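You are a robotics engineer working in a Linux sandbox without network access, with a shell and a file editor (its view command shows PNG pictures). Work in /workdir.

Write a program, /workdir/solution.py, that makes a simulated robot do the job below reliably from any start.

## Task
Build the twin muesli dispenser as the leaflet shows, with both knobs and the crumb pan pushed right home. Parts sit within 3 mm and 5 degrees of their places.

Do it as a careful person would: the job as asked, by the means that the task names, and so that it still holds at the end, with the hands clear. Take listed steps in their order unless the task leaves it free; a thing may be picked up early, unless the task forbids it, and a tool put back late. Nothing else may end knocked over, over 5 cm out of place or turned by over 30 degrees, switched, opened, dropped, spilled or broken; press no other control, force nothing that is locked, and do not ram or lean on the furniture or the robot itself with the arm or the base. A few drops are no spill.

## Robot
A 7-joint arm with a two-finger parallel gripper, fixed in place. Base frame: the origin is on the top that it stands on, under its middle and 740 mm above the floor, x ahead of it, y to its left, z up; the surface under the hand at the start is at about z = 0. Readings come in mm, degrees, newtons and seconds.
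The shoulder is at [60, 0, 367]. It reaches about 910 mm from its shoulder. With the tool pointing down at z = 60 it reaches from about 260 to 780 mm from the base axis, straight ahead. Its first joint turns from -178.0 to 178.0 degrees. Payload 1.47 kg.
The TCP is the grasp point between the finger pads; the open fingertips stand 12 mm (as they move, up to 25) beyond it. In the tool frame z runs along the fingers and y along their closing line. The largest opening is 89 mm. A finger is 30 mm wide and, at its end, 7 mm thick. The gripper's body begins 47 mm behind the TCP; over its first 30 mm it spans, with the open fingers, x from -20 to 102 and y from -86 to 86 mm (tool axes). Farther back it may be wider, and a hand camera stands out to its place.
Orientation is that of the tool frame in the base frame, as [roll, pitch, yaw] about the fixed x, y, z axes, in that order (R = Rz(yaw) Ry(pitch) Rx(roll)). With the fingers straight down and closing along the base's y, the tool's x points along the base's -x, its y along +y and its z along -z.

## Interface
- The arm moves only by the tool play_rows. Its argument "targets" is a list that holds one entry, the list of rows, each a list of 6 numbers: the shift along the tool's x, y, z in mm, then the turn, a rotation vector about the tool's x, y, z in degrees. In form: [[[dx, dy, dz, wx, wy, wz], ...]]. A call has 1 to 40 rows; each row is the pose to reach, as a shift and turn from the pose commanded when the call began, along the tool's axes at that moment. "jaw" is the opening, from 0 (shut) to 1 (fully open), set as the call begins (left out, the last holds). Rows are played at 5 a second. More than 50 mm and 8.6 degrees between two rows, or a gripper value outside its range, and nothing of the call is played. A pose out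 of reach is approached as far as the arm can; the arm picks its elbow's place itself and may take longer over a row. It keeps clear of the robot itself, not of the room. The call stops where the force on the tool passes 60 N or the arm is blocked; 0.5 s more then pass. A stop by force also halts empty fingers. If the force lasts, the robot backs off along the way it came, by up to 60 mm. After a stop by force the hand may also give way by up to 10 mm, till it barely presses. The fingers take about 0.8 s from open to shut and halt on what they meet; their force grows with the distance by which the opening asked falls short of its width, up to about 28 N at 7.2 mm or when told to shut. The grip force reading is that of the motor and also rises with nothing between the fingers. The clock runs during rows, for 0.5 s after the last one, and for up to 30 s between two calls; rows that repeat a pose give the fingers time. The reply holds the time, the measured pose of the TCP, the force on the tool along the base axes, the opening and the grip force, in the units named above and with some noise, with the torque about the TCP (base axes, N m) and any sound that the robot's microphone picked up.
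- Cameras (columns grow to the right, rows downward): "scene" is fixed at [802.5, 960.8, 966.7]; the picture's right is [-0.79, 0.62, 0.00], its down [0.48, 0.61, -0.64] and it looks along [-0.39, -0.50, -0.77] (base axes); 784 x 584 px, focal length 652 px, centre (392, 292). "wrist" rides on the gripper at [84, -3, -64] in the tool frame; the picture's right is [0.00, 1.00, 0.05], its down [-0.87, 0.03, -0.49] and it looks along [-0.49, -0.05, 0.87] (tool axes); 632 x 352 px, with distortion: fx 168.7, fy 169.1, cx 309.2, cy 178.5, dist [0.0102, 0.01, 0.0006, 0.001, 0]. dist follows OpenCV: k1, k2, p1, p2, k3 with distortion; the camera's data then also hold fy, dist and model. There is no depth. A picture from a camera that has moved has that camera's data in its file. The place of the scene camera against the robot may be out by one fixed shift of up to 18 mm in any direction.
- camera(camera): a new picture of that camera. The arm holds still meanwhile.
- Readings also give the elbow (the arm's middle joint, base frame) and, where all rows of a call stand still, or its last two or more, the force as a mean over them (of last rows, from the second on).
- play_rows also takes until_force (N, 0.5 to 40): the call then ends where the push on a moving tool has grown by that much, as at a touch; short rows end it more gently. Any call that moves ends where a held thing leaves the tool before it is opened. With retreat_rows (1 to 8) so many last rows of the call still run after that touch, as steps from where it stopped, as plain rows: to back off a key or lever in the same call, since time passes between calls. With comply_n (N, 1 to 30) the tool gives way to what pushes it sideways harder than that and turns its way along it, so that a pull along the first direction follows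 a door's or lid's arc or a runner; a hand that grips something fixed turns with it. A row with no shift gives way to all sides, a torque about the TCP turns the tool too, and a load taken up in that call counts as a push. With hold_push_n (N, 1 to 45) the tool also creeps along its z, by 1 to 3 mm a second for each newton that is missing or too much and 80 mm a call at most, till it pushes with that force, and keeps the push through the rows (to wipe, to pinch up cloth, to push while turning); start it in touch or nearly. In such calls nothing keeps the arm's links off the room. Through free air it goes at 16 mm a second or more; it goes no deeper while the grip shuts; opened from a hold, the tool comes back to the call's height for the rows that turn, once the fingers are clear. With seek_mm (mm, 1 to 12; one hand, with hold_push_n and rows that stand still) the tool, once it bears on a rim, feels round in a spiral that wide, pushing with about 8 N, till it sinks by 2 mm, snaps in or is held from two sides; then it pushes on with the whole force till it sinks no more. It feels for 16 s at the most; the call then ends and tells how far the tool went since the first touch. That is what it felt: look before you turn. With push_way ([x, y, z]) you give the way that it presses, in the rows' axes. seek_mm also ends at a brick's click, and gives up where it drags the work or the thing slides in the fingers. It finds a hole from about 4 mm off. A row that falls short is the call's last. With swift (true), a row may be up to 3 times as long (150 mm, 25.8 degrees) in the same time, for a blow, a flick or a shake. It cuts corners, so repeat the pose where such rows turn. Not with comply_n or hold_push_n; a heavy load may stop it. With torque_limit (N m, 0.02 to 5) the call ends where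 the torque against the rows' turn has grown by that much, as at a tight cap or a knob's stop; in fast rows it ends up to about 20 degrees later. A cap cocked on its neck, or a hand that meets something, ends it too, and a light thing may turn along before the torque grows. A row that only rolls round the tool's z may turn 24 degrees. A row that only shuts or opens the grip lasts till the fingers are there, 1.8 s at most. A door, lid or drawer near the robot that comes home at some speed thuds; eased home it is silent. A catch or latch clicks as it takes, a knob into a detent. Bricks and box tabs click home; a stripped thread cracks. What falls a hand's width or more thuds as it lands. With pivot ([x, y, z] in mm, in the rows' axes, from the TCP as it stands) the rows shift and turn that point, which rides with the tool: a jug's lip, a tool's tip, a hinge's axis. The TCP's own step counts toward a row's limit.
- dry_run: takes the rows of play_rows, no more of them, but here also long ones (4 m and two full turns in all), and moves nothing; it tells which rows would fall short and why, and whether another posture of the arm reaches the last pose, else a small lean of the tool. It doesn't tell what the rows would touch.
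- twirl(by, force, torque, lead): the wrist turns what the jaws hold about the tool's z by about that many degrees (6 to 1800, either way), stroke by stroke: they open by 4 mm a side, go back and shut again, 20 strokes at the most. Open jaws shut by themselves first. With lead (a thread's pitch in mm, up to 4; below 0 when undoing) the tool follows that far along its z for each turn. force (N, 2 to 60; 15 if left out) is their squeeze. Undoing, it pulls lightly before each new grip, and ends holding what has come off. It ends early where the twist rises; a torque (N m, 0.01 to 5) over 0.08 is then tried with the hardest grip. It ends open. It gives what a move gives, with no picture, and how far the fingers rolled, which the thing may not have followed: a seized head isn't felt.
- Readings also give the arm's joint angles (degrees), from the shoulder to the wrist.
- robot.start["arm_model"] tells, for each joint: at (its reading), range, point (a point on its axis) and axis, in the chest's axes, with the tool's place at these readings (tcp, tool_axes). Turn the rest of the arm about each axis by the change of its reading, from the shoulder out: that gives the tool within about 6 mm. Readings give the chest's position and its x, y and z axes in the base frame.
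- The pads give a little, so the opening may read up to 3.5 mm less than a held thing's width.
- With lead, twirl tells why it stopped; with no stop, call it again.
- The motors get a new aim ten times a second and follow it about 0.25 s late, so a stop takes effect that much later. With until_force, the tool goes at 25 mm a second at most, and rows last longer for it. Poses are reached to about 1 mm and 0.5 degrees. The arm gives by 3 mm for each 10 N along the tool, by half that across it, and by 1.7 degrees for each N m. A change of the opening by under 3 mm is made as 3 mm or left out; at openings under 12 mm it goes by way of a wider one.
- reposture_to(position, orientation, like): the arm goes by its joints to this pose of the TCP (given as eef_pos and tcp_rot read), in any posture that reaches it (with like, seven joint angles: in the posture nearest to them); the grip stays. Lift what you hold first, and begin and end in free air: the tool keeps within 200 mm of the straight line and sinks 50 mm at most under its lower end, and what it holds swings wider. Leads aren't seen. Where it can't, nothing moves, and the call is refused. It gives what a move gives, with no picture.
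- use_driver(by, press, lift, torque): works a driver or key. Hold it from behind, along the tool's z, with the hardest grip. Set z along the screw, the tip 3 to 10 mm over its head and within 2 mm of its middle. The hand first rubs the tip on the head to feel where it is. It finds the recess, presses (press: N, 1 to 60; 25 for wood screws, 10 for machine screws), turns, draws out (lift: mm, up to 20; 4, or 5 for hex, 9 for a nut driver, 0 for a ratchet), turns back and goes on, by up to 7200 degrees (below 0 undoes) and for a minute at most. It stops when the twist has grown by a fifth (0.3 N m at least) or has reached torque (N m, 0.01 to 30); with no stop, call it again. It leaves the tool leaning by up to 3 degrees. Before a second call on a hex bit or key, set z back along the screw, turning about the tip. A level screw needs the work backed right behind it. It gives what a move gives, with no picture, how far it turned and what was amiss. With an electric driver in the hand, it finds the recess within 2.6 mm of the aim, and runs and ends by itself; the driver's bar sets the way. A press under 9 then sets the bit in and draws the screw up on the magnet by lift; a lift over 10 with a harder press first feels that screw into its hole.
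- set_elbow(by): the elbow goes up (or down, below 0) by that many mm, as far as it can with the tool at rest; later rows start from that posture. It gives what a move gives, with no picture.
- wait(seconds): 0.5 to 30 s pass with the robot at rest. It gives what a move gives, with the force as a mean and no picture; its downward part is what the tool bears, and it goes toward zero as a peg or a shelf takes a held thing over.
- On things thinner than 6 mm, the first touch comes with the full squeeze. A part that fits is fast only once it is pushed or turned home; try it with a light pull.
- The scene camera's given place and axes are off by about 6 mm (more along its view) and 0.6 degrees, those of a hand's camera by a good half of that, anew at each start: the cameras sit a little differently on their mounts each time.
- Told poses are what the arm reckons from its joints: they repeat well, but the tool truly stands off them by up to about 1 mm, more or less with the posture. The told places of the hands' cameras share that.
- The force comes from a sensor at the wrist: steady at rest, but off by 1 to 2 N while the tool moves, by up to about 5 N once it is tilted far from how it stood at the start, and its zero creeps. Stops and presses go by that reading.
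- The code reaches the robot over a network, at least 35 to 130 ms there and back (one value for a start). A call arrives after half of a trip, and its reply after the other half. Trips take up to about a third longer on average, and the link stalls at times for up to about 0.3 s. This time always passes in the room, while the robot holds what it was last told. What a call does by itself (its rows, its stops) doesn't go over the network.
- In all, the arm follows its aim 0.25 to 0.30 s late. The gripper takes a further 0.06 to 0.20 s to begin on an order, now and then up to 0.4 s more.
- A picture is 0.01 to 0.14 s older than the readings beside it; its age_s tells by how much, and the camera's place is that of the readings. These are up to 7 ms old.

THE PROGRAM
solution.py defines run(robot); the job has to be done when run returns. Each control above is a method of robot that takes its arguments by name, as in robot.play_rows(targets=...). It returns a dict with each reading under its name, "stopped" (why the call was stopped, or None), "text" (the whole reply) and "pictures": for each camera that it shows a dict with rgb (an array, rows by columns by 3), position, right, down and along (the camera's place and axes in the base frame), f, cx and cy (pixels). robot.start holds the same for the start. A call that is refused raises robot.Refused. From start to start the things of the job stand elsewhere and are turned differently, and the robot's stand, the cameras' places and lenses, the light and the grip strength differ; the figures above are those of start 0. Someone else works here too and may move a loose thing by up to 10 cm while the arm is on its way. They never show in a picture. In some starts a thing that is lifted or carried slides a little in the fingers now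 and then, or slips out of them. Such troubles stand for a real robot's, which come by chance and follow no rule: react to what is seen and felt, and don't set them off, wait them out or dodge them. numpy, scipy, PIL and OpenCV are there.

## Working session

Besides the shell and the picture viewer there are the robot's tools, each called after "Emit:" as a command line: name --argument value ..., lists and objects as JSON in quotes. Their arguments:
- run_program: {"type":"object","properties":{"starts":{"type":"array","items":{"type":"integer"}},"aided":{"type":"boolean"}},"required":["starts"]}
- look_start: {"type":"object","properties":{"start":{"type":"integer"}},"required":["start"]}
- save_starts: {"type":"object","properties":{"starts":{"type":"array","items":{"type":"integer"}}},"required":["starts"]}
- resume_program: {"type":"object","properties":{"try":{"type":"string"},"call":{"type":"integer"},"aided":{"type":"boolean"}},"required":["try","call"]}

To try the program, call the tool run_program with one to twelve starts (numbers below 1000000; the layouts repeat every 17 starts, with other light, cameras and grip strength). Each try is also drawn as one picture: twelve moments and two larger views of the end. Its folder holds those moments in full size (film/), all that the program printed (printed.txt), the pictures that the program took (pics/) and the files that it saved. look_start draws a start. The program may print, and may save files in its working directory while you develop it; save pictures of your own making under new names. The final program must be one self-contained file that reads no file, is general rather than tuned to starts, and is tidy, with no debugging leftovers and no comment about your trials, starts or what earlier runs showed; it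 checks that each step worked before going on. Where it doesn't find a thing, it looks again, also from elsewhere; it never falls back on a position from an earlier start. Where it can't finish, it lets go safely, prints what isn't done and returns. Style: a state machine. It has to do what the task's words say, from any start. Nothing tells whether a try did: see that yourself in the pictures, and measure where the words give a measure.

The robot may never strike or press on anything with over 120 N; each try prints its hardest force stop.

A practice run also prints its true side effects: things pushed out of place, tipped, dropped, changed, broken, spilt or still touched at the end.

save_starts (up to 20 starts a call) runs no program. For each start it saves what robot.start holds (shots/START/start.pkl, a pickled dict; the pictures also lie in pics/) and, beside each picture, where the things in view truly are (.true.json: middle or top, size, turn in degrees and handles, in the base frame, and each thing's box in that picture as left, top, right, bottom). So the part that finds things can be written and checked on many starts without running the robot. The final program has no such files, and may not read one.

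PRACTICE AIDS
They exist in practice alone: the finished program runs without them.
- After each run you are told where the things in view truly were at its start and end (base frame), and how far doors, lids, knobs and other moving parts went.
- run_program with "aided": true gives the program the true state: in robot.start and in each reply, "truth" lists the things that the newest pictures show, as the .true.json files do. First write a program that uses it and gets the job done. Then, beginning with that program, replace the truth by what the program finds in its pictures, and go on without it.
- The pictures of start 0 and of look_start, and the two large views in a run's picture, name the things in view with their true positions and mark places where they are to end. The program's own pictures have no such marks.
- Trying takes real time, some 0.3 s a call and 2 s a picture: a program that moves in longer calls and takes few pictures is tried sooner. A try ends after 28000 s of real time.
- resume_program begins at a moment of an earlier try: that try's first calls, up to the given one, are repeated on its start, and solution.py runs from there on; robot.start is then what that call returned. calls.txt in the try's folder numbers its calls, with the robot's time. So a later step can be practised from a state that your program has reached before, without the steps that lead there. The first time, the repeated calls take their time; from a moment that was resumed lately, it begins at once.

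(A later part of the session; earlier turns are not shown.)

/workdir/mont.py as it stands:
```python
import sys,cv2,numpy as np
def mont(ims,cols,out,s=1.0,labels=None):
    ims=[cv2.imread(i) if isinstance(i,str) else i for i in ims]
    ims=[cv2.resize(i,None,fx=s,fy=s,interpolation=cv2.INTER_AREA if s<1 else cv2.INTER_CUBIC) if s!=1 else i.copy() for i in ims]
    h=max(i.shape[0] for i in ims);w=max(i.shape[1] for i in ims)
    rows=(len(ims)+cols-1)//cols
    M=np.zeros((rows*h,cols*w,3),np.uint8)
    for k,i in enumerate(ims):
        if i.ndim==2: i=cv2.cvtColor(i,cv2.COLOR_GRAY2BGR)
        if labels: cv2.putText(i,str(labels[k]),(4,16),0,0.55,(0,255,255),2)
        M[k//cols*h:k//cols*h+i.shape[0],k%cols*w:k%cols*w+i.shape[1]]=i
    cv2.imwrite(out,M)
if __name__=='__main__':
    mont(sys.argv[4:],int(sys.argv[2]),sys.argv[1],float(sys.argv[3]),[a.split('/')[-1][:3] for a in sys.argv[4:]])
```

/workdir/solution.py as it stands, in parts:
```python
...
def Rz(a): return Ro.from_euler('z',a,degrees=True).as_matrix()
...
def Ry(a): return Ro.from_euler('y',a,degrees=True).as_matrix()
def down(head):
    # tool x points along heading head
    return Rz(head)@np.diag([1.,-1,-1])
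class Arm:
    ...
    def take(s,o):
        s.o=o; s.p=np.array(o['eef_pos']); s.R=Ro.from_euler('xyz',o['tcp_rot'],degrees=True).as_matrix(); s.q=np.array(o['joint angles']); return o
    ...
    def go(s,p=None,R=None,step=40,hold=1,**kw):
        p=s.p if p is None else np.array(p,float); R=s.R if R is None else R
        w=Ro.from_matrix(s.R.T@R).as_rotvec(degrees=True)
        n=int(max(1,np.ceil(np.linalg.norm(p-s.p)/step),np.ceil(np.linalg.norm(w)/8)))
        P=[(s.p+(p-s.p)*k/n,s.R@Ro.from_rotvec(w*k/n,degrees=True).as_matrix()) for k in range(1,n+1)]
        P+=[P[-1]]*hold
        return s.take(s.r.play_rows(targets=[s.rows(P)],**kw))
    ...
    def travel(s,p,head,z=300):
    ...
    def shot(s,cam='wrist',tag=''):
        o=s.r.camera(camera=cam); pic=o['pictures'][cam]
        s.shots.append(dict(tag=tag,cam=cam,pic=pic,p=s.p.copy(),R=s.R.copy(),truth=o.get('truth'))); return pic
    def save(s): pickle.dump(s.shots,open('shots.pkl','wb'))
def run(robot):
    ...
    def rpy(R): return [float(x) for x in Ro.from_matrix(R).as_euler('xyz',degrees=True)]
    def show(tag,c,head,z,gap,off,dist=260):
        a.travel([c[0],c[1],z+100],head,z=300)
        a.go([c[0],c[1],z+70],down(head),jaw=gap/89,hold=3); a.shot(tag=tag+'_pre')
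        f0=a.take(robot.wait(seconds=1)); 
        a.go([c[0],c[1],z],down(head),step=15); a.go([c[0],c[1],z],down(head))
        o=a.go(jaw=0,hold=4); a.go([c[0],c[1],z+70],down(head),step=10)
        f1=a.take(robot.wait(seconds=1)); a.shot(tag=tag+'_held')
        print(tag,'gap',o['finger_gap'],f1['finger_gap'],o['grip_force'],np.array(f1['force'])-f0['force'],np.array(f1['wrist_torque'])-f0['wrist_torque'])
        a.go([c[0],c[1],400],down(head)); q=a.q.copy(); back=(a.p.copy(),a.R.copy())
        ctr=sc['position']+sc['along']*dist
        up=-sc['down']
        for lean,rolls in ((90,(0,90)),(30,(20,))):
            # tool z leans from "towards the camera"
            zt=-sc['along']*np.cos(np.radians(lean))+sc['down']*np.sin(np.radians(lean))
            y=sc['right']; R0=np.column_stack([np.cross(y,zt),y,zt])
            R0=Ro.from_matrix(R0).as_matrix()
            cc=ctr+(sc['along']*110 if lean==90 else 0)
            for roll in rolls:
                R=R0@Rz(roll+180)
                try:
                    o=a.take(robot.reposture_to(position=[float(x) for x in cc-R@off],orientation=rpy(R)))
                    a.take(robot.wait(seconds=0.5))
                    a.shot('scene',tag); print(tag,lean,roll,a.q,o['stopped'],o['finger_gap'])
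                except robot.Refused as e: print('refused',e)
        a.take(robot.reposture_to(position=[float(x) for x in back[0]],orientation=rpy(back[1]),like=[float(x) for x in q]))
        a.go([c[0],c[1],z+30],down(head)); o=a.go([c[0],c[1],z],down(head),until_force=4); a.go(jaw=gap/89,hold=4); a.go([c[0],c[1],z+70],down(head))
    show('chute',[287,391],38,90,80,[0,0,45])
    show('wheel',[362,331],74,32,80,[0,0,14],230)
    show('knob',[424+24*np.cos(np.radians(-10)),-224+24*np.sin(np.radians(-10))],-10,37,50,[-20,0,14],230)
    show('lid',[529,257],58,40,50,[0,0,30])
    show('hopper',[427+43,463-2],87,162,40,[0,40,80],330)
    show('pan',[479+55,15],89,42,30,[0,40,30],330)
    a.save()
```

View /workdir/v/m0.png

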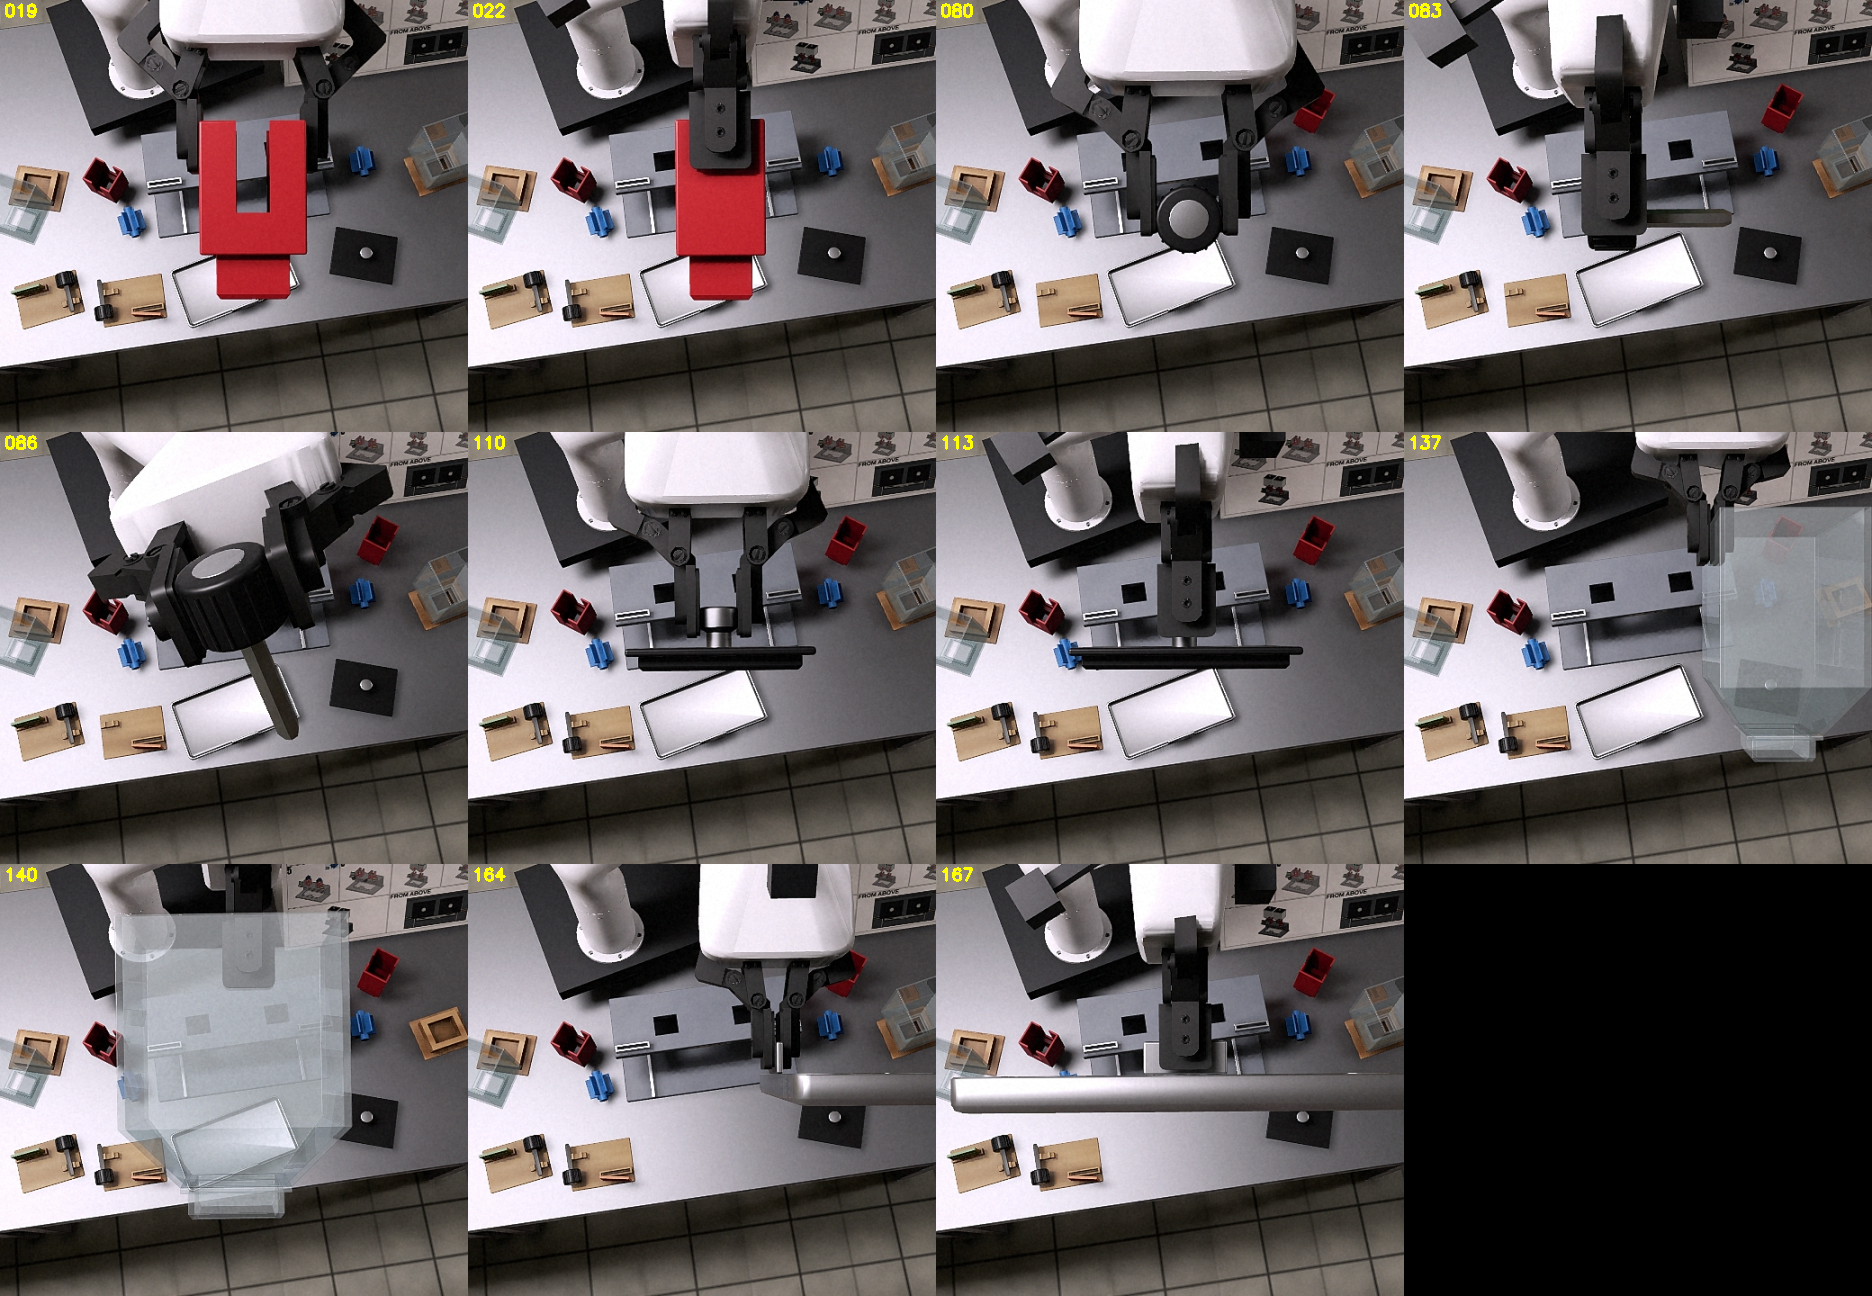

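View /workdir/v/m1.png

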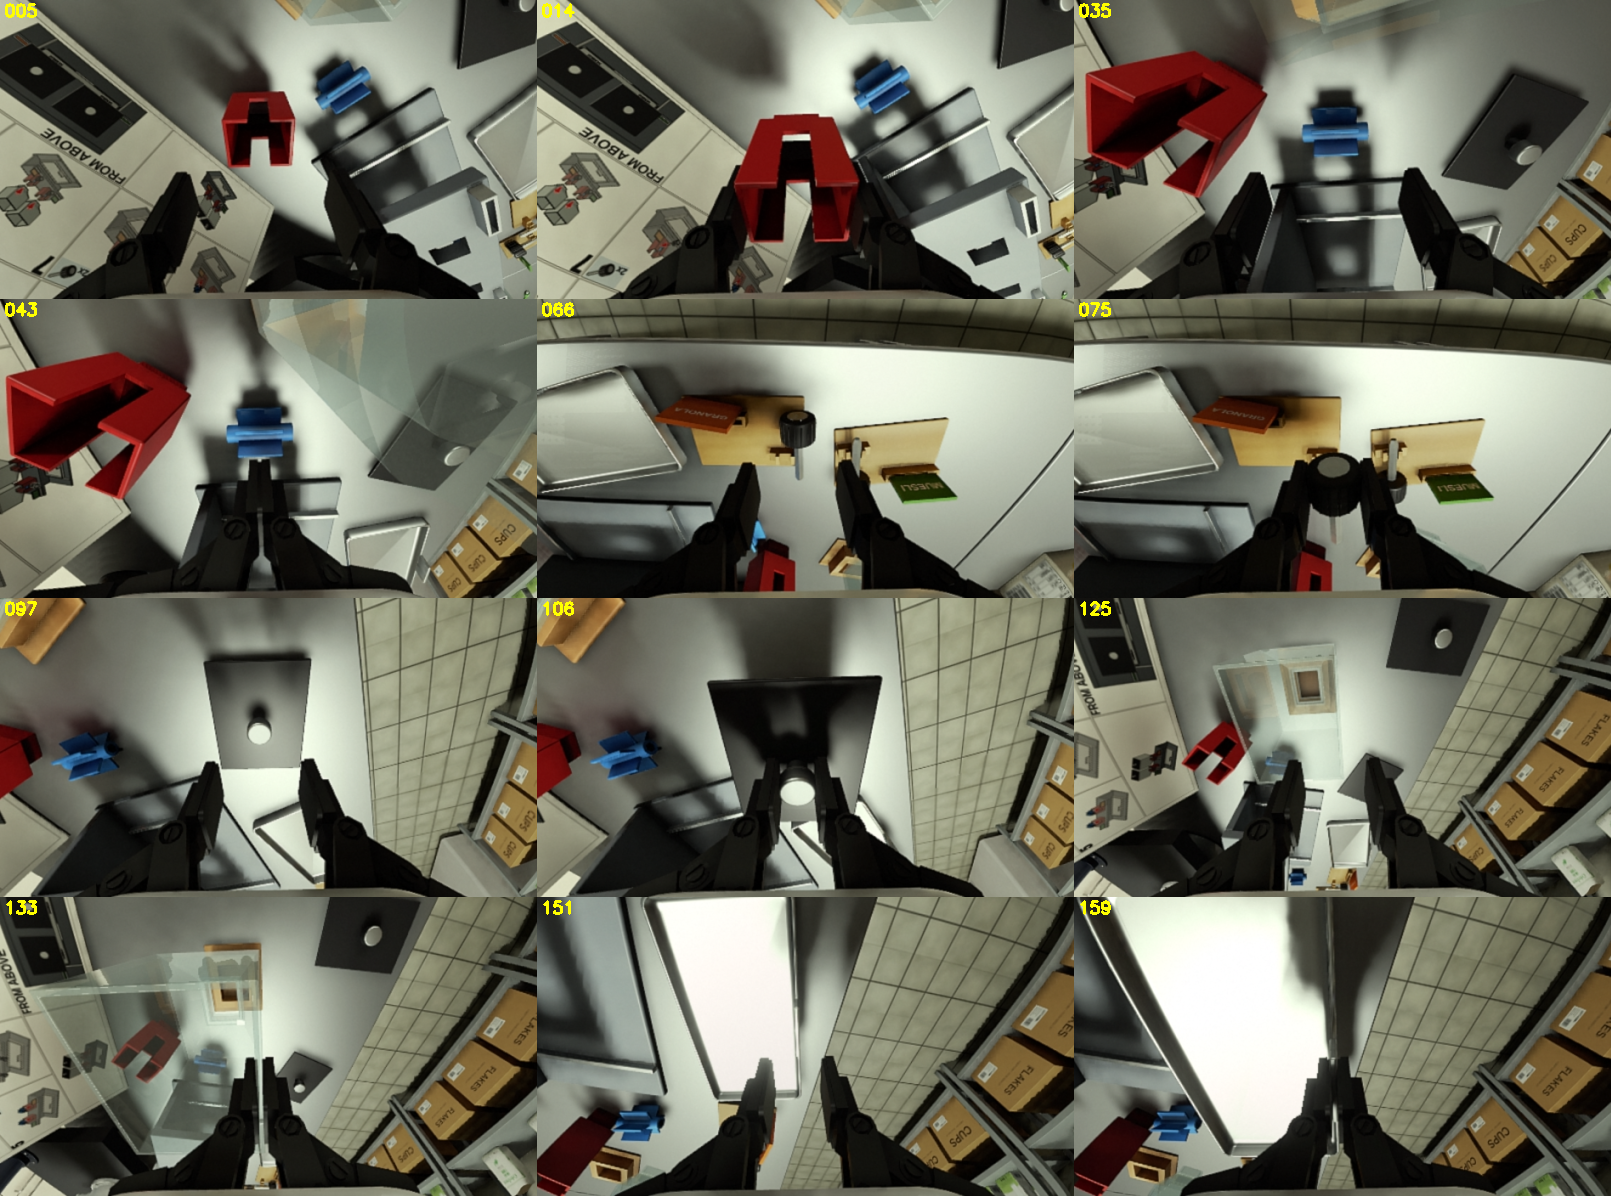

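```bash
cd /workdir && python3 - <<'E'
s=open('solution.py').read()
i=s.index("    show('chute'")
s=s[:i]+'''    def look(tag,p,head,tilt=0):
        R=down(head)@Ry(tilt)
        a.travel(p,head,z=240); o=a.go(p,R); o=a.go(p,R,hold=0); a.shot(tag=tag)
    def S(x,y,z): return np.array([306,94,0])+Rz(76)@[x,y,z]
    for x in (-110,0,110): look('stand',S(x,20,185),-14)
    look('stand',S(0,0,260),-14)
    look('stand',S(0,-110,130),-14,-25)
    look('stand',S(60,-110,110),-14,-25)
    look('stand',S(60,0,190),76)
    look('stand',S(150,0,190),76)
    look('stand',S(60,20,190),166)
    look('stand',S(-60,20,190),166)
    look('stand',S(-60,0,190),-104)
    look('stand',S(-170,0,190),-104)
    look('stand',S(-210,0,160),-104,-20)
    a.save()
    show('wheel',[307,-125],-93,32,80,[0,0,14],170)
    a.save()
    show('tag',[484,-155],-114,55,30,[0,0,20],200)
    a.travel([400,0,400],0,400)
    zt=sc['down']; y=sc['right']; R0=Ro.from_matrix(np.column_stack([np.cross(y,zt),y,zt])).as_matrix()
    for roll,jaw in ((180,1),(180,0.5),(180,0),(270,1)):
        R=R0@Rz(roll)
        a.take(robot.reposture_to(position=[float(x) for x in sc['position']+sc['along']*560+sc['down']*130],orientation=rpy(R)))
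        a.go(jaw=jaw,hold=5); a.shot('scene','hand'); a.shot('wrist','hand')
    a.save()
'''
s=s.replace("((90,(0,90)),(30,(20,)))","((90,(0,70,90,-90)),)")
open('solution.py','w').write(s)
E
```

```text
(no output)
```

Emit:
run_program --starts '[14]' --aided true

```text
start 14: the program ran to its end; ended at 181 s after 140 calls; force stops 2, the hardest at 105 N; side effects: none; picture: runs/006_start14/film.png
truly, at the start (base frame, mm): crumb pan middle [479.0, 16.0, 16.0], turned 89.0 degrees; muesli tag middle [360.0, -341.0, 27.0], turned 84.0 degrees; chute middle [226.0, -139.0, 46.0], turned 40.0 degrees; paddle wheel middle [307.0, -125.0, 18.0], turned 87.0 degrees; portion knob middle [424.0, -224.0, 20.0], turned 80.0 degrees; hopper middle [219.0, -316.0, 75.0], turned -131.0 degrees; hopper lid middle [529.0, 257.0, 14.0], turned 58.0 degrees; granola tag middle [484.0, -155.0, 27.0], turned -114.0 degrees; chute middle [287.0, 391.0, 46.0], turned -52.0 degrees; paddle wheel middle [362.0, 331.0, 18.0], turned 74.0 degrees; portion knob middle [389.0, -278.0, 20.0], turned -96.0 degrees; hopper middle [427.0, 463.0, 84.0], turned -93.0 degrees; hopper lid middle [617.0, 520.0, 14.0], turned 170.0 degrees; dispenser stand middle [306.0, 94.0, 68.0], turned 76.0 degrees; hopper holder middle [427.0, 463.0, 9.0], turned 87.0 degrees
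truly, at the end (base frame, mm): crumb pan middle [479.0, 16.0, 16.0], turned 89.0 degrees; muesli tag middle [360.0, -341.0, 27.0], turned 84.0 degrees; chute middle [242.0, -79.0, 28.0], turned -69.0 degrees; paddle wheel middle [308.0, -124.0, 18.0], turned 87.0 degrees; portion knob middle [424.0, -224.0, 20.0], turned 80.0 degrees; hopper middle [219.0, -316.0, 75.0], turned -131.0 degrees; hopper lid middle [529.0, 257.0, 14.0], turned 58.0 degrees; granola tag middle [498.0, -150.0, 9.0], turned -103.0 degrees; chute middle [287.0, 391.0, 46.0], turned -52.0 degrees; paddle wheel middle [362.0, 331.0, 18.0], turned 74.0 degrees; portion knob middle [389.0, -278.0, 20.0], turned -96.0 degrees; hopper middle [427.0, 463.0, 84.0], turned -93.0 degrees; hopper lid middle [617.0, 520.0, 14.0], turned 170.0 degrees
wheel gap 0.0 0.0 22.4 [-0.4 -0.1 -2.6] [ 0.04 -0.07 -0.02]
wheel 90 0 [  6.6   1.    3.7  51.7 -36.   60.9  29.1] None 0.0
wheel 90 70 [  7.    0.9   3.2  52.1 -36.1  60.4  99.1] None 0.0
wheel 90 90 [  7.2   0.9   3.1  52.  -36.4  60.5 119.4] None 0.0
wheel 90 -90 [  5.9   1.    4.4  51.8 -36.1  60.6 -60.8] None 0.0
tag gap 3.8 3.8 25.6 [ 0.  -0.1  0.1] [0.01 0.   0.  ]
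tag 90 0 [ 15.2  -7.5  -3.7  67.1 -40.2  55.8  34.6] None 3.8
tag 90 70 [ -0.6  -7.8   9.1  67.4 -36.1  54.6 103. ] None 3.8
tag 90 90 [ -2.   -7.8  10.2  67.5 -35.9  54.5 123.1] None 3.8
refused it found no way there; nothing moved
```

```bash
cd /workdir && ls runs; python3 - <<'E'
import pickle,cv2,json,glob
from mont import mont
S=pickle.load(open(sorted(glob.glob('runs/*_start14'))[-1]+'/shots.pkl','rb'))
print([(i,s['tag'],s['cam'][0]) for i,s in enumerate(S)])
ims=[(i,s['pic']['rgb'][:,:,::-1]) for i,s in enumerate(S) if s['cam']=='scene' and s['tag'] in('wheel','tag')]
mont([m[180:400,280:500] for i,m in ims],4,'v/m0.png',2,[i for i,m in ims])
ims=[(i,s['pic']['rgb'][:,:,::-1]) for i,s in enumerate(S) if s['cam']=='scene' and s['tag']=='hand']
mont([m[0:520,180:560] for i,m in ims],4,'v/m1.png',1.2,[i for i,m in ims])
E
```

```text
002_start1
003_start0
004_start14
006_start14
[(0, 'stand', 'w'), (1, 'stand', 'w'), (2, 'stand', 'w'), (3, 'stand', 'w'), (4, 'stand', 'w'), (5, 'stand', 'w'), (6, 'stand', 'w'), (7, 'stand', 'w'), (8, 'stand', 'w'), (9, 'stand', 'w'), (10, 'stand', 'w'), (11, 'stand', 'w'), (12, 'stand', 'w'), (13, 'wheel_pre', 'w'), (14, 'wheel_held', 'w'), (15, 'wheel', 's'), (16, 'wheel', 's'), (17, 'wheel', 's'), (18, 'wheel', 's'), (19, 'tag_pre', 'w'), (20, 'tag_held', 'w'), (21, 'tag', 's'), (22, 'tag', 's'), (23, 'tag', 's'), (24, 'hand', 's'), (25, 'hand', 'w'), (26, 'hand', 's'), (27, 'hand', 'w'), (28, 'hand', 's'), (29, 'hand', 'w'), (30, 'hand', 's'), (31, 'hand', 'w')]
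```

View /workdir/v/m0.png

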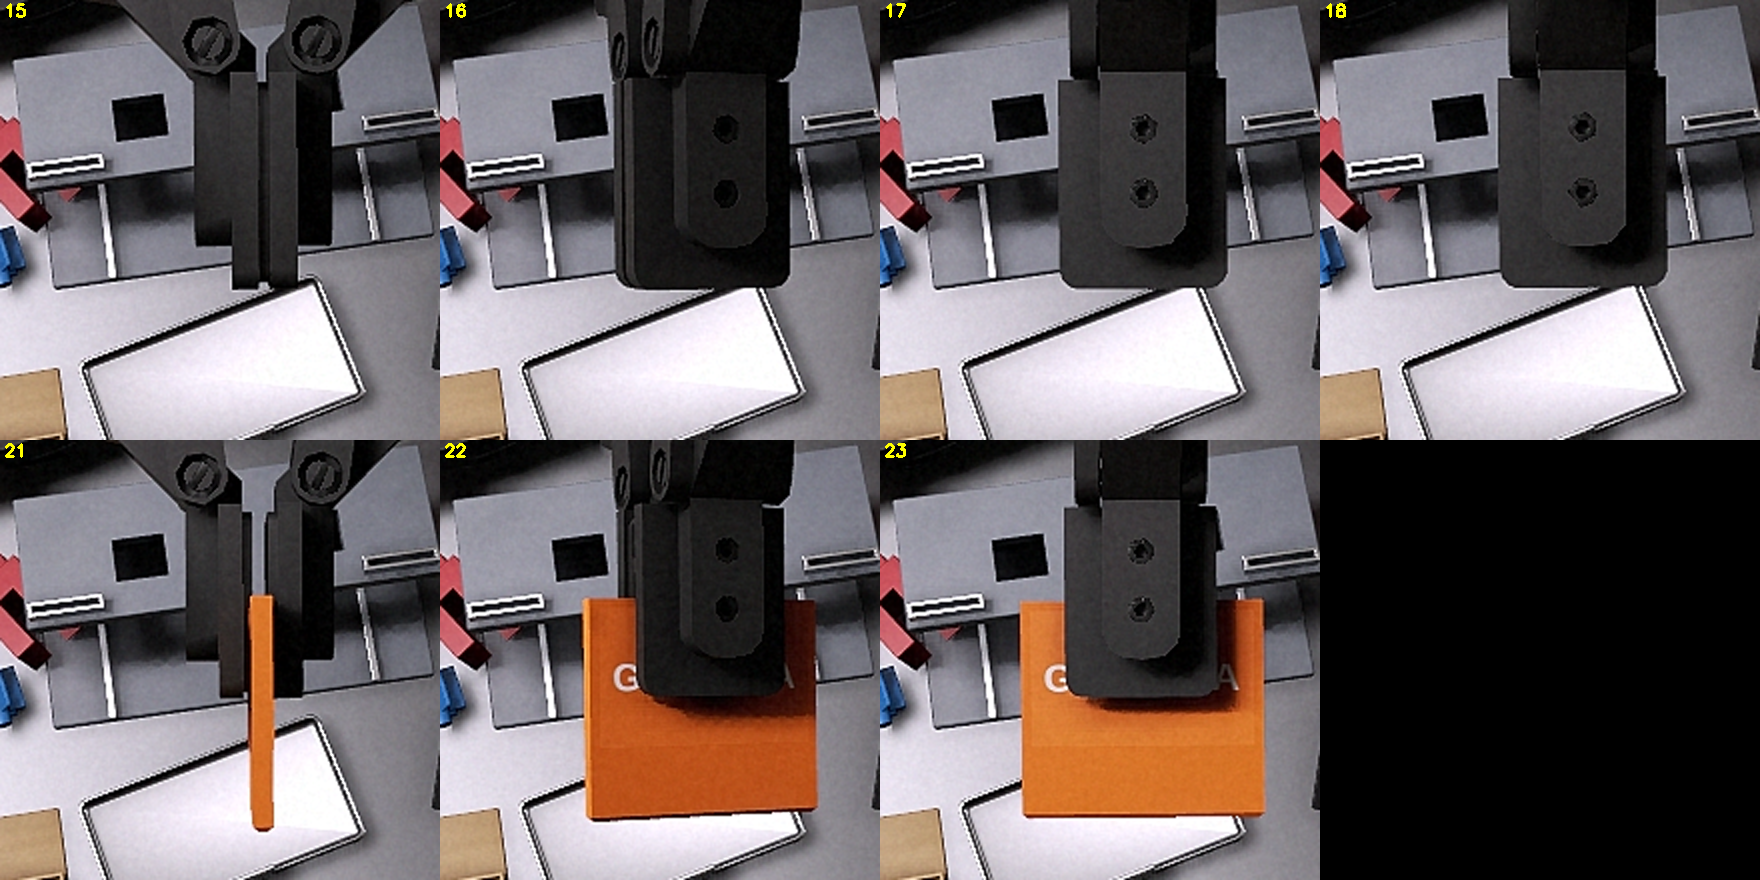

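View /workdir/v/m1.png

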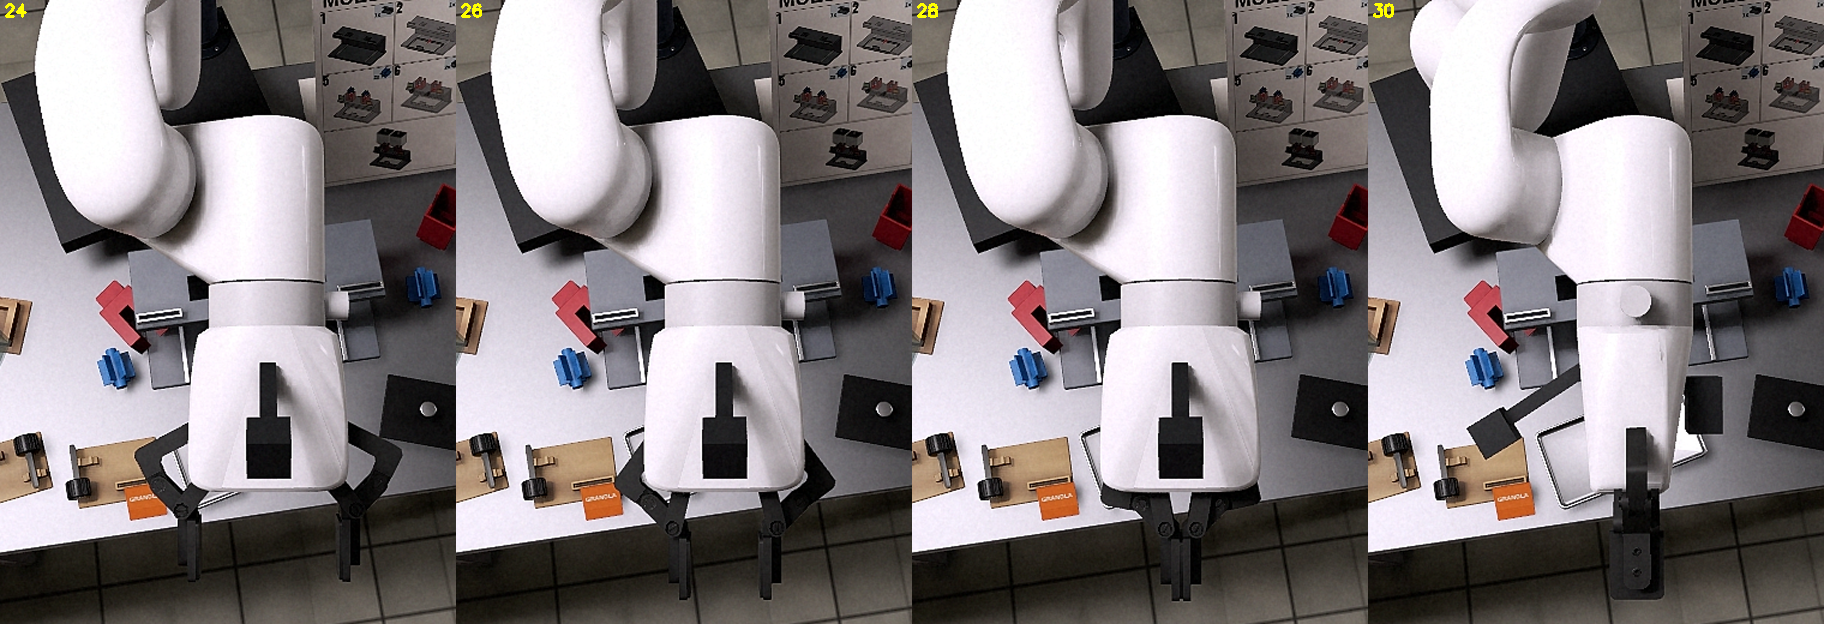

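```bash
cd /workdir && python3 - <<'E'
import pickle,cv2,json,glob
from mont import mont
S=pickle.load(open('runs/006_start14/shots.pkl','rb'))
k=[0,2,3,4,7,12]
mont([S[i]['pic']['rgb'][:300,:,::-1] for i in k],2,'v/m0.png',1.4,k)
E
```

```text
(no output)
```

View /workdir/v/m0.png

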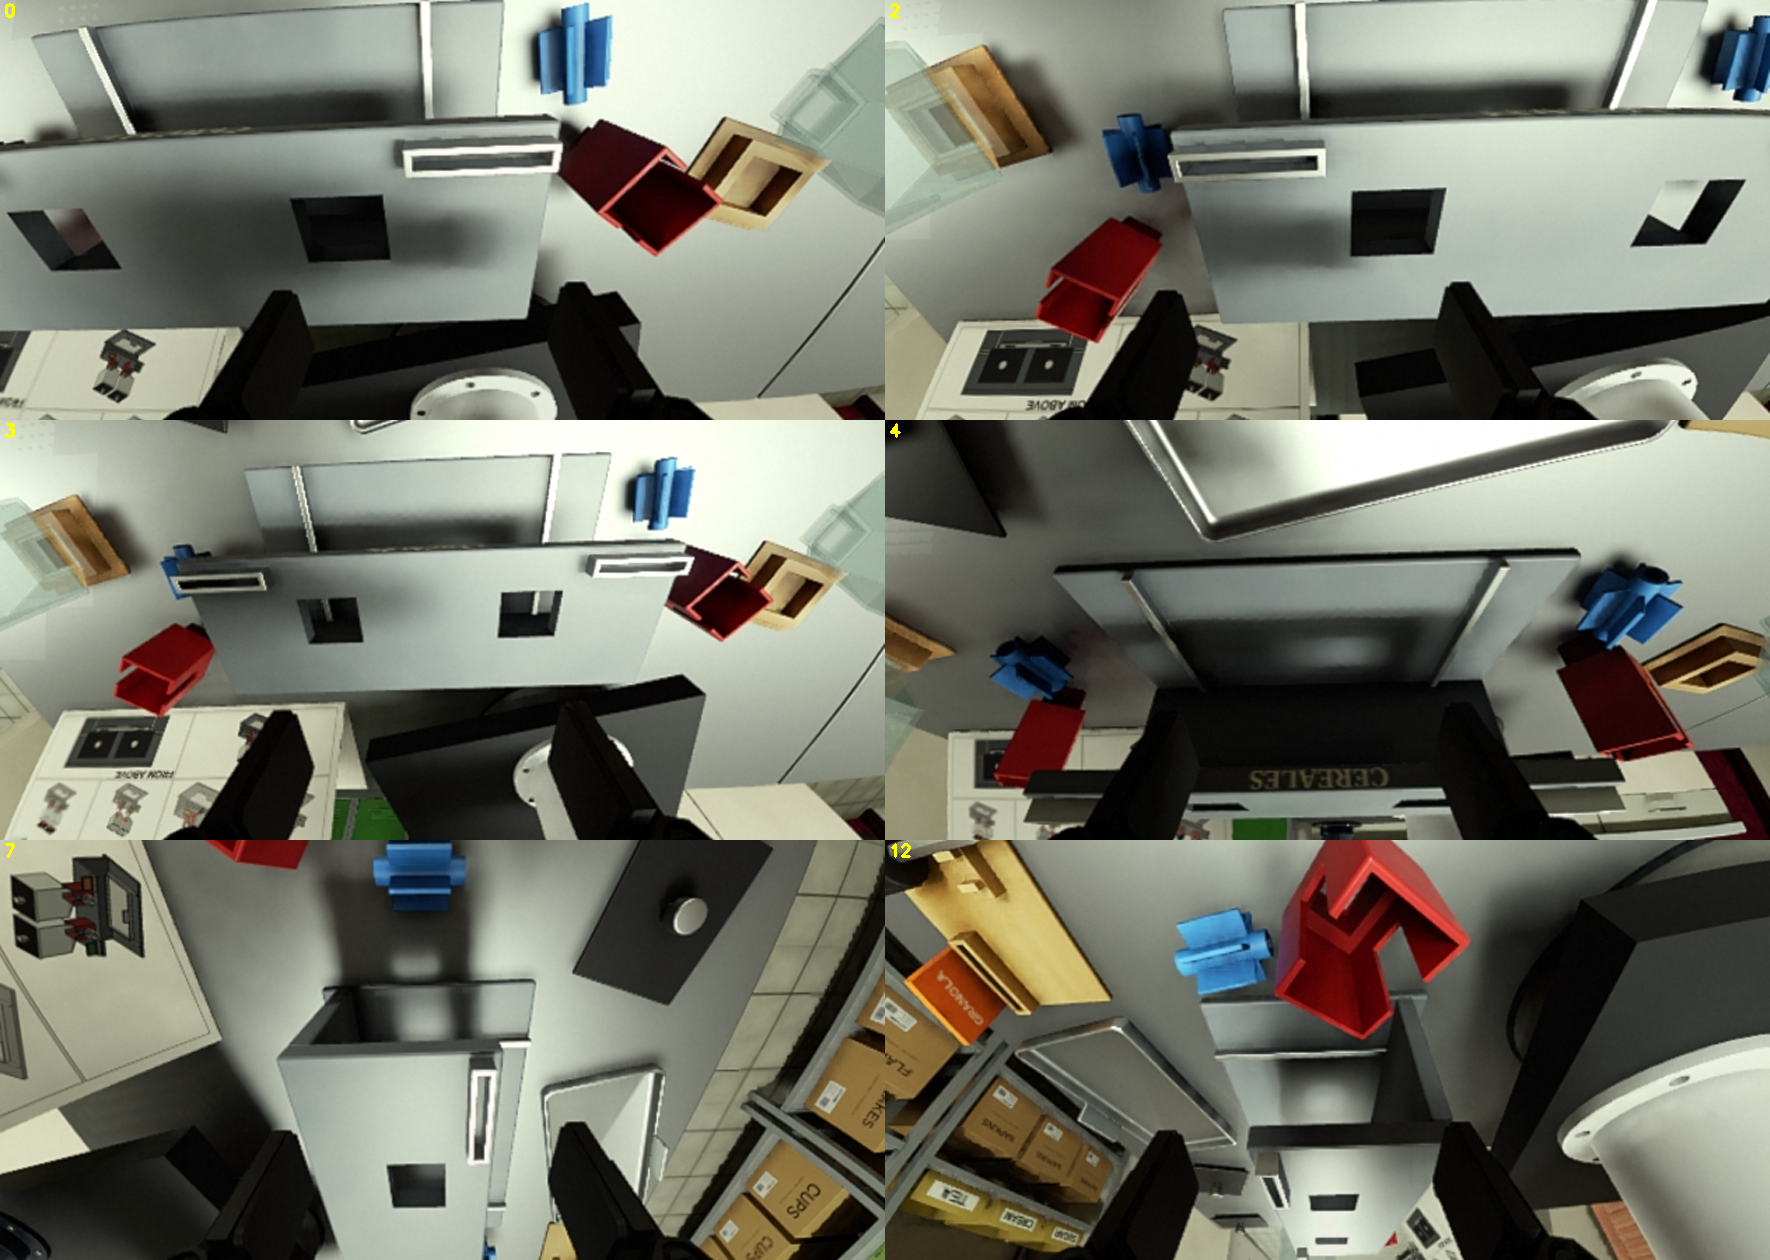

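```bash
cd /workdir && mkdir -p src && cat > src/00_head.py <<'E'
"""Builds the twin muesli dispenser.

The parts are found by fitting edge models to the pictures of both cameras.
Grasps and paths are planned against those models, every part is fed into its
seat by feel, and each step is checked before the next.  The job itself is the
state machine `Job` at the end of this file.

Units: mm, degrees, newtons.  Poses are 4x4 matrices in the base frame.
"""
import itertools

import cv2
import numpy as np
from scipy.spatial import ConvexHull
from scipy.spatial.transform import Rotation
E
cat > src/10_geometry.py <<'E'
# --------------------------------------------------------------------------
# Poses and solids
# --------------------------------------------------------------------------

def shift(x=0.0, y=0.0, z=0.0):
    pose = np.eye(4)
    pose[:3, 3] = x, y, z
    return pose


def turn(x=0.0, y=0.0, z=0.0):
    """The turn by a rotation vector."""
    pose = np.eye(4)
    pose[:3, :3] = cv2.Rodrigues(np.radians([x, y, z]).astype(float))[0]
    return pose


def inverse(pose):
    back = np.eye(4)
    back[:3, :3] = pose[:3, :3].T
    back[:3, 3] = -pose[:3, :3].T @ pose[:3, 3]
    return back


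def carry(pose, points):
    return np.asarray(points, float) @ pose[:3, :3].T + pose[:3, 3]


def turn_vector(pose):
    return Rotation.from_matrix(pose[:3, :3]).as_rotvec(degrees=True)


def heading(pose):
    return np.degrees(np.arctan2(pose[1, 0], pose[0, 0]))


def wrap(angle):
    return (angle + 180.0) % 360.0 - 180.0


def length(vectors):
    return np.linalg.norm(vectors, axis=-1)


def unit(vectors):
    return vectors / np.maximum(length(vectors), 1e-9)[..., None]


def apart(a, b):
    """Distance and angle between two poses."""
    cosine = (np.sum(a[:3, :3] * b[:3, :3]) - 1) / 2
    return length(a[:3, 3] - b[:3, 3]), np.degrees(np.arccos(np.clip(cosine, -1, 1)))


def between(a, b, step, degrees=8.0):
    """Evenly spaced poses after a, up to b."""
    distance, angle = apart(a, b)
    count = int(max(1, np.ceil(distance / step - 1e-6), np.ceil(angle / degrees)))
    vector = turn_vector(inverse(a) @ b)
    return [shift(*(b[:3, 3] - a[:3, 3]) * k / count) @ a @ turn(*vector * k / count)
            for k in range(1, count + 1)]


def box(x0, x1, y0, y1, z0, z1):
    return np.array(list(itertools.product((x0, x1), (y0, y1), (z0, z1))), float)


def oblong(half_x, half_y, z, corner=0.0):
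    """The corners of a level rectangle, rounded if `corner` gives a radius."""
    angles = np.radians(np.linspace(0, 90, 6) if corner else [0])
    return np.array([(sx * (half_x - corner + corner * np.cos(a)),
                      sy * (half_y - corner + corner * np.sin(a)), z)
                     for sx in (-1, 1) for sy in (-1, 1) for a in angles])


def circle(radius, z, sides=32):
    angles = np.arange(sides) * 2 * np.pi / sides
    return np.column_stack([radius * np.cos(angles), radius * np.sin(angles), np.full(sides, z)])


def loft(*rings):
    return np.vstack(rings)


def walls(low, high, thickness):
    """The four walls of a tube between two rectangles, each (half x, half y, z)."""
    solids = []
    for axis, side in itertools.product((0, 1), (-1, 1)):
        rings = loft(*[oblong(x - inset, y - inset, z)
                       for x, y, z in (low, high) for inset in (0, thickness)])
        solids.append(rings[rings[:, axis] * side > 0])
    return solids


class Body:
    """A union of convex solids, each given by its corners."""

    def __init__(self, solids):
        self.solids = [np.asarray(solid, float) for solid in solids]
        self.hulls = [ConvexHull(solid) for solid in self.solids]
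        faces = [hull.equations[np.unique(hull.equations.round(3), axis=0, return_index=True)[1]]
                 for hull in self.hulls]
        self.planes = np.vstack(faces)
        self.first_plane = np.cumsum([0] + [len(f) for f in faces[:-1]])
        self.corners = np.vstack(self.solids)
        self.low, self.high = self.corners.min(0), self.corners.max(0)
        self.middle = (self.low + self.high) / 2
        self.radius = length(self.corners - self.middle).max()

    def distance(self, points):
        """A lower bound of each point's distance from the body; below zero inside."""
        heights = points @ self.planes[:, :3].T + self.planes[:, 3]
        return np.maximum.reduceat(heights, self.first_plane, axis=-1).min(-1)

    def hides(self, points, eye):
        """Which of the points the body hides from the eye."""
        start = points @ self.planes[:, :3].T + self.planes[:, 3] + 0.08
        slope = (eye - points) @ self.planes[:, :3].T
        slope[np.abs(slope) < 1e-9] = 1e-9
        crossing = -start / slope
        enters = np.maximum.reduceat(np.where(slope < 0, crossing, 0), self.first_plane, axis=1)
        leaves = np.minimum.reduceat(np.where(slope > 0, crossing, 1), self.first_plane, axis=1)
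        return (enters < leaves).any(1)

    def edges(self):
        """Each edge as (index of one corner, of the other, both faces' normals)."""
        offset = 0
        for hull in self.hulls:
            normals = hull.equations[:, :3]
            for face, neighbours in enumerate(hull.neighbors):
                for k, other in enumerate(neighbours):
                    if other > face and normals[face] @ normals[other] < 0.9999:
                        a, b = np.delete(hull.simplices[face], k) + offset
                        yield a, b, normals[face], normals[other]
            offset += len(hull.points)

    def skin(self, spacing):
        """Points that cover the body's surface."""
        points = []
        for hull in self.hulls:
            for triangle in hull.points[hull.simplices]:
                n = int(np.ceil(length(triangle - np.roll(triangle, 1, 0)).max() / spacing * 1.5))
                i, j = np.triu_indices(n + 1)
                points.append(np.column_stack([i, j - i, n - j]) / n @ triangle)
        rims = [np.linspace(self.corners[a], self.corners[b],
                            int(length(self.corners[a] - self.corners[b]) / spacing * 1.5) + 2)
                for a, b, _, _ in self.edges()]
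        points = np.vstack([self.corners] + rims + points)
        return points[np.unique((points / spacing).round(), axis=0, return_index=True)[1]]


class Outline:
    """Points along the edges of a body, to be matched with edges in pictures."""

    def __init__(self, body, spacing):
        rows = []
        for a, b, one, other in body.edges():
            span = length(body.corners[a] - body.corners[b])
            count = int(min(round(span / spacing + 0.2), 12 + span / spacing / 4))
            rows += [(a, b, (k + 0.5) / count, *one, *other) for k in range(count)]
        rows = np.array(rows)
        a, b = body.corners[rows[:, 0].astype(int)], body.corners[rows[:, 1].astype(int)]
        points, ways = a + (b - a) * rows[:, 2:3], unit(b - a)
        one, other = rows[:, 3:6], rows[:, 6:9]

        # Edges inside the union, or where two solids join flush, do not show.
        angles = (np.arange(24) + 0.5) * np.pi / 12
        around = (np.cos(angles)[:, None, None] * one
                  + np.sin(angles)[:, None, None] * np.cross(ways, one))
        filled = (body.distance(points + 0.2 * around) < 0).sum(0)
        sharp = np.sum(one * other, 1) < np.cos(np.radians(25))
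        shows = np.where(sharp, (filled != 12) & (filled < 24), filled <= 12)
        keep = np.flatnonzero(shows)
        keep = keep[np.sort(np.unique(points[keep].round(1), axis=0, return_index=True)[1])]
        self.rows = rows[keep]
        self.points, self.ways, self.sharp = points[keep], ways[keep], sharp[keep]
        self.one, self.other = one[keep], other[keep]

    def showing(self, eye):
        """Which points lie on a sharp edge or on the silhouette of a round face."""
        sight = eye - self.points
        return self.sharp | (np.sum(sight * self.one, 1) * np.sum(sight * self.other, 1) < 0)
E
cat > dev.py <<'E'
import glob,pickle,json,os,sys,time,types
import numpy as np, cv2
from mont import mont
np.set_printoptions(precision=2,suppress=True,linewidth=200)
def source(): return '\n\n'.join(open(f).read() for f in sorted(glob.glob('/workdir/src/*.py')))
for _f in sorted(glob.glob('/workdir/src/*.py')): exec(compile(open(_f).read(),_f,'exec'),globals())
def loadpic(png):
    d={k:(np.array(v) if isinstance(v,list) else v) for k,v in json.load(open(png[:-4]+'.json')).items()}
    d['rgb']=cv2.imread(png)[:,:,::-1].copy(); return d
E
python3 - <<'E'
from dev import *
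S=pickle.load(open('runs/006_start14/shots.pkl','rb'))
k=[0,2,3,4,7,12]
T=inverse(shift(306,94,-3)@turn(z=76))
def ray(i,x,y):
    j=k.index(i); p=S[i]['pic']; u=(x-j%2*885+.5)/1.4-.5; v=(y-j//2*420+.5)/1.4-.5
    n=cv2.undistortPoints(np.array([[[u,v]]]),np.array([[p['f'],0,p['cx']],[0,p['fy'],p['cy']],[0,0,1]]),p['dist'])[0,0]
    return carry(T,p['position']),T[:3,:3]@unit(p['right']*n[0]+p['down']*n[1]+p['along'])
def tri(n,*o):
    A=0;b=0
    for x in o:
        c,d=ray(*x); M=np.eye(3)-np.outer(d,d);A=A+M;b=b+M@c
    print(n,np.linalg.solve(A,b)/1.0375)
tri('holeL front outer',(3,562,591),(0,383,195))
tri('holeL back inner',(3,498,637),(0,310,262))
tri('holeR front outer',(3,297,600),(2,1351,191),(7,445,1165))
tri('holeR back inner',(3,363,641),(2,1433,253),(7,393,1206))
tri('shelf front R',(2,1173,130),(7,500,1056))
tri('shelf back R',(2,1227,320),(7,278,1058))
tri('holder R top front outer',(2,1168,154),(7,495,1069))
tri('holder R top back inner',(2,1326,176),(7,468,1163))
tri('base front R',(3,245,468),(7,534,982),(4,1055,574))
tri('rail front R',(3,296,466),(7,529,1044),(4,1126,580))
tri('rail back R',(4,1194,690),(4,1194,690.1),(3,330,640))
tri('shelf front L bottom',(0,559,116),(12,1248,1127))
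tri('plate corner top',(3,706,694),(12,1637,941))
c,d=ray(3,706,694);
for z in (100,):
  for o in ((3,706,694),(3,368,760),(12,1637,941)):
    c,d=ray(*o); print(carry(inverse(T),c+d*(z+3-c[2])/d[2]))
E
```

```text
holeL front outer [-86.39  -9.95 121.06]
holeL back inner [-46.76  23.11 122.25]
holeR front outer [ 89.78  -8.52 121.71]
holeR back inner [ 49.75  25.84 120.13]
shelf front R [159.88 -35.25 119.8 ]
shelf back R [160.26  73.63 116.14]
holder R top front outer [159.33 -29.86 131.24]
holder R top back inner [100.52 -19.33 130.99]
base front R [160.67 -85.45   2.7 ]
rail front R [111.4  -85.51  12.15]
rail back R [131.43  88.64  -5.71]
shelf front L bottom [-161.82  -37.5   109.52]
plate corner top [-251.    104.01   95.65]
[ 143.46 -128.82  100.  ]
[145.5  210.98 100.  ]
[ 140.91 -135.18  100.  ]
```

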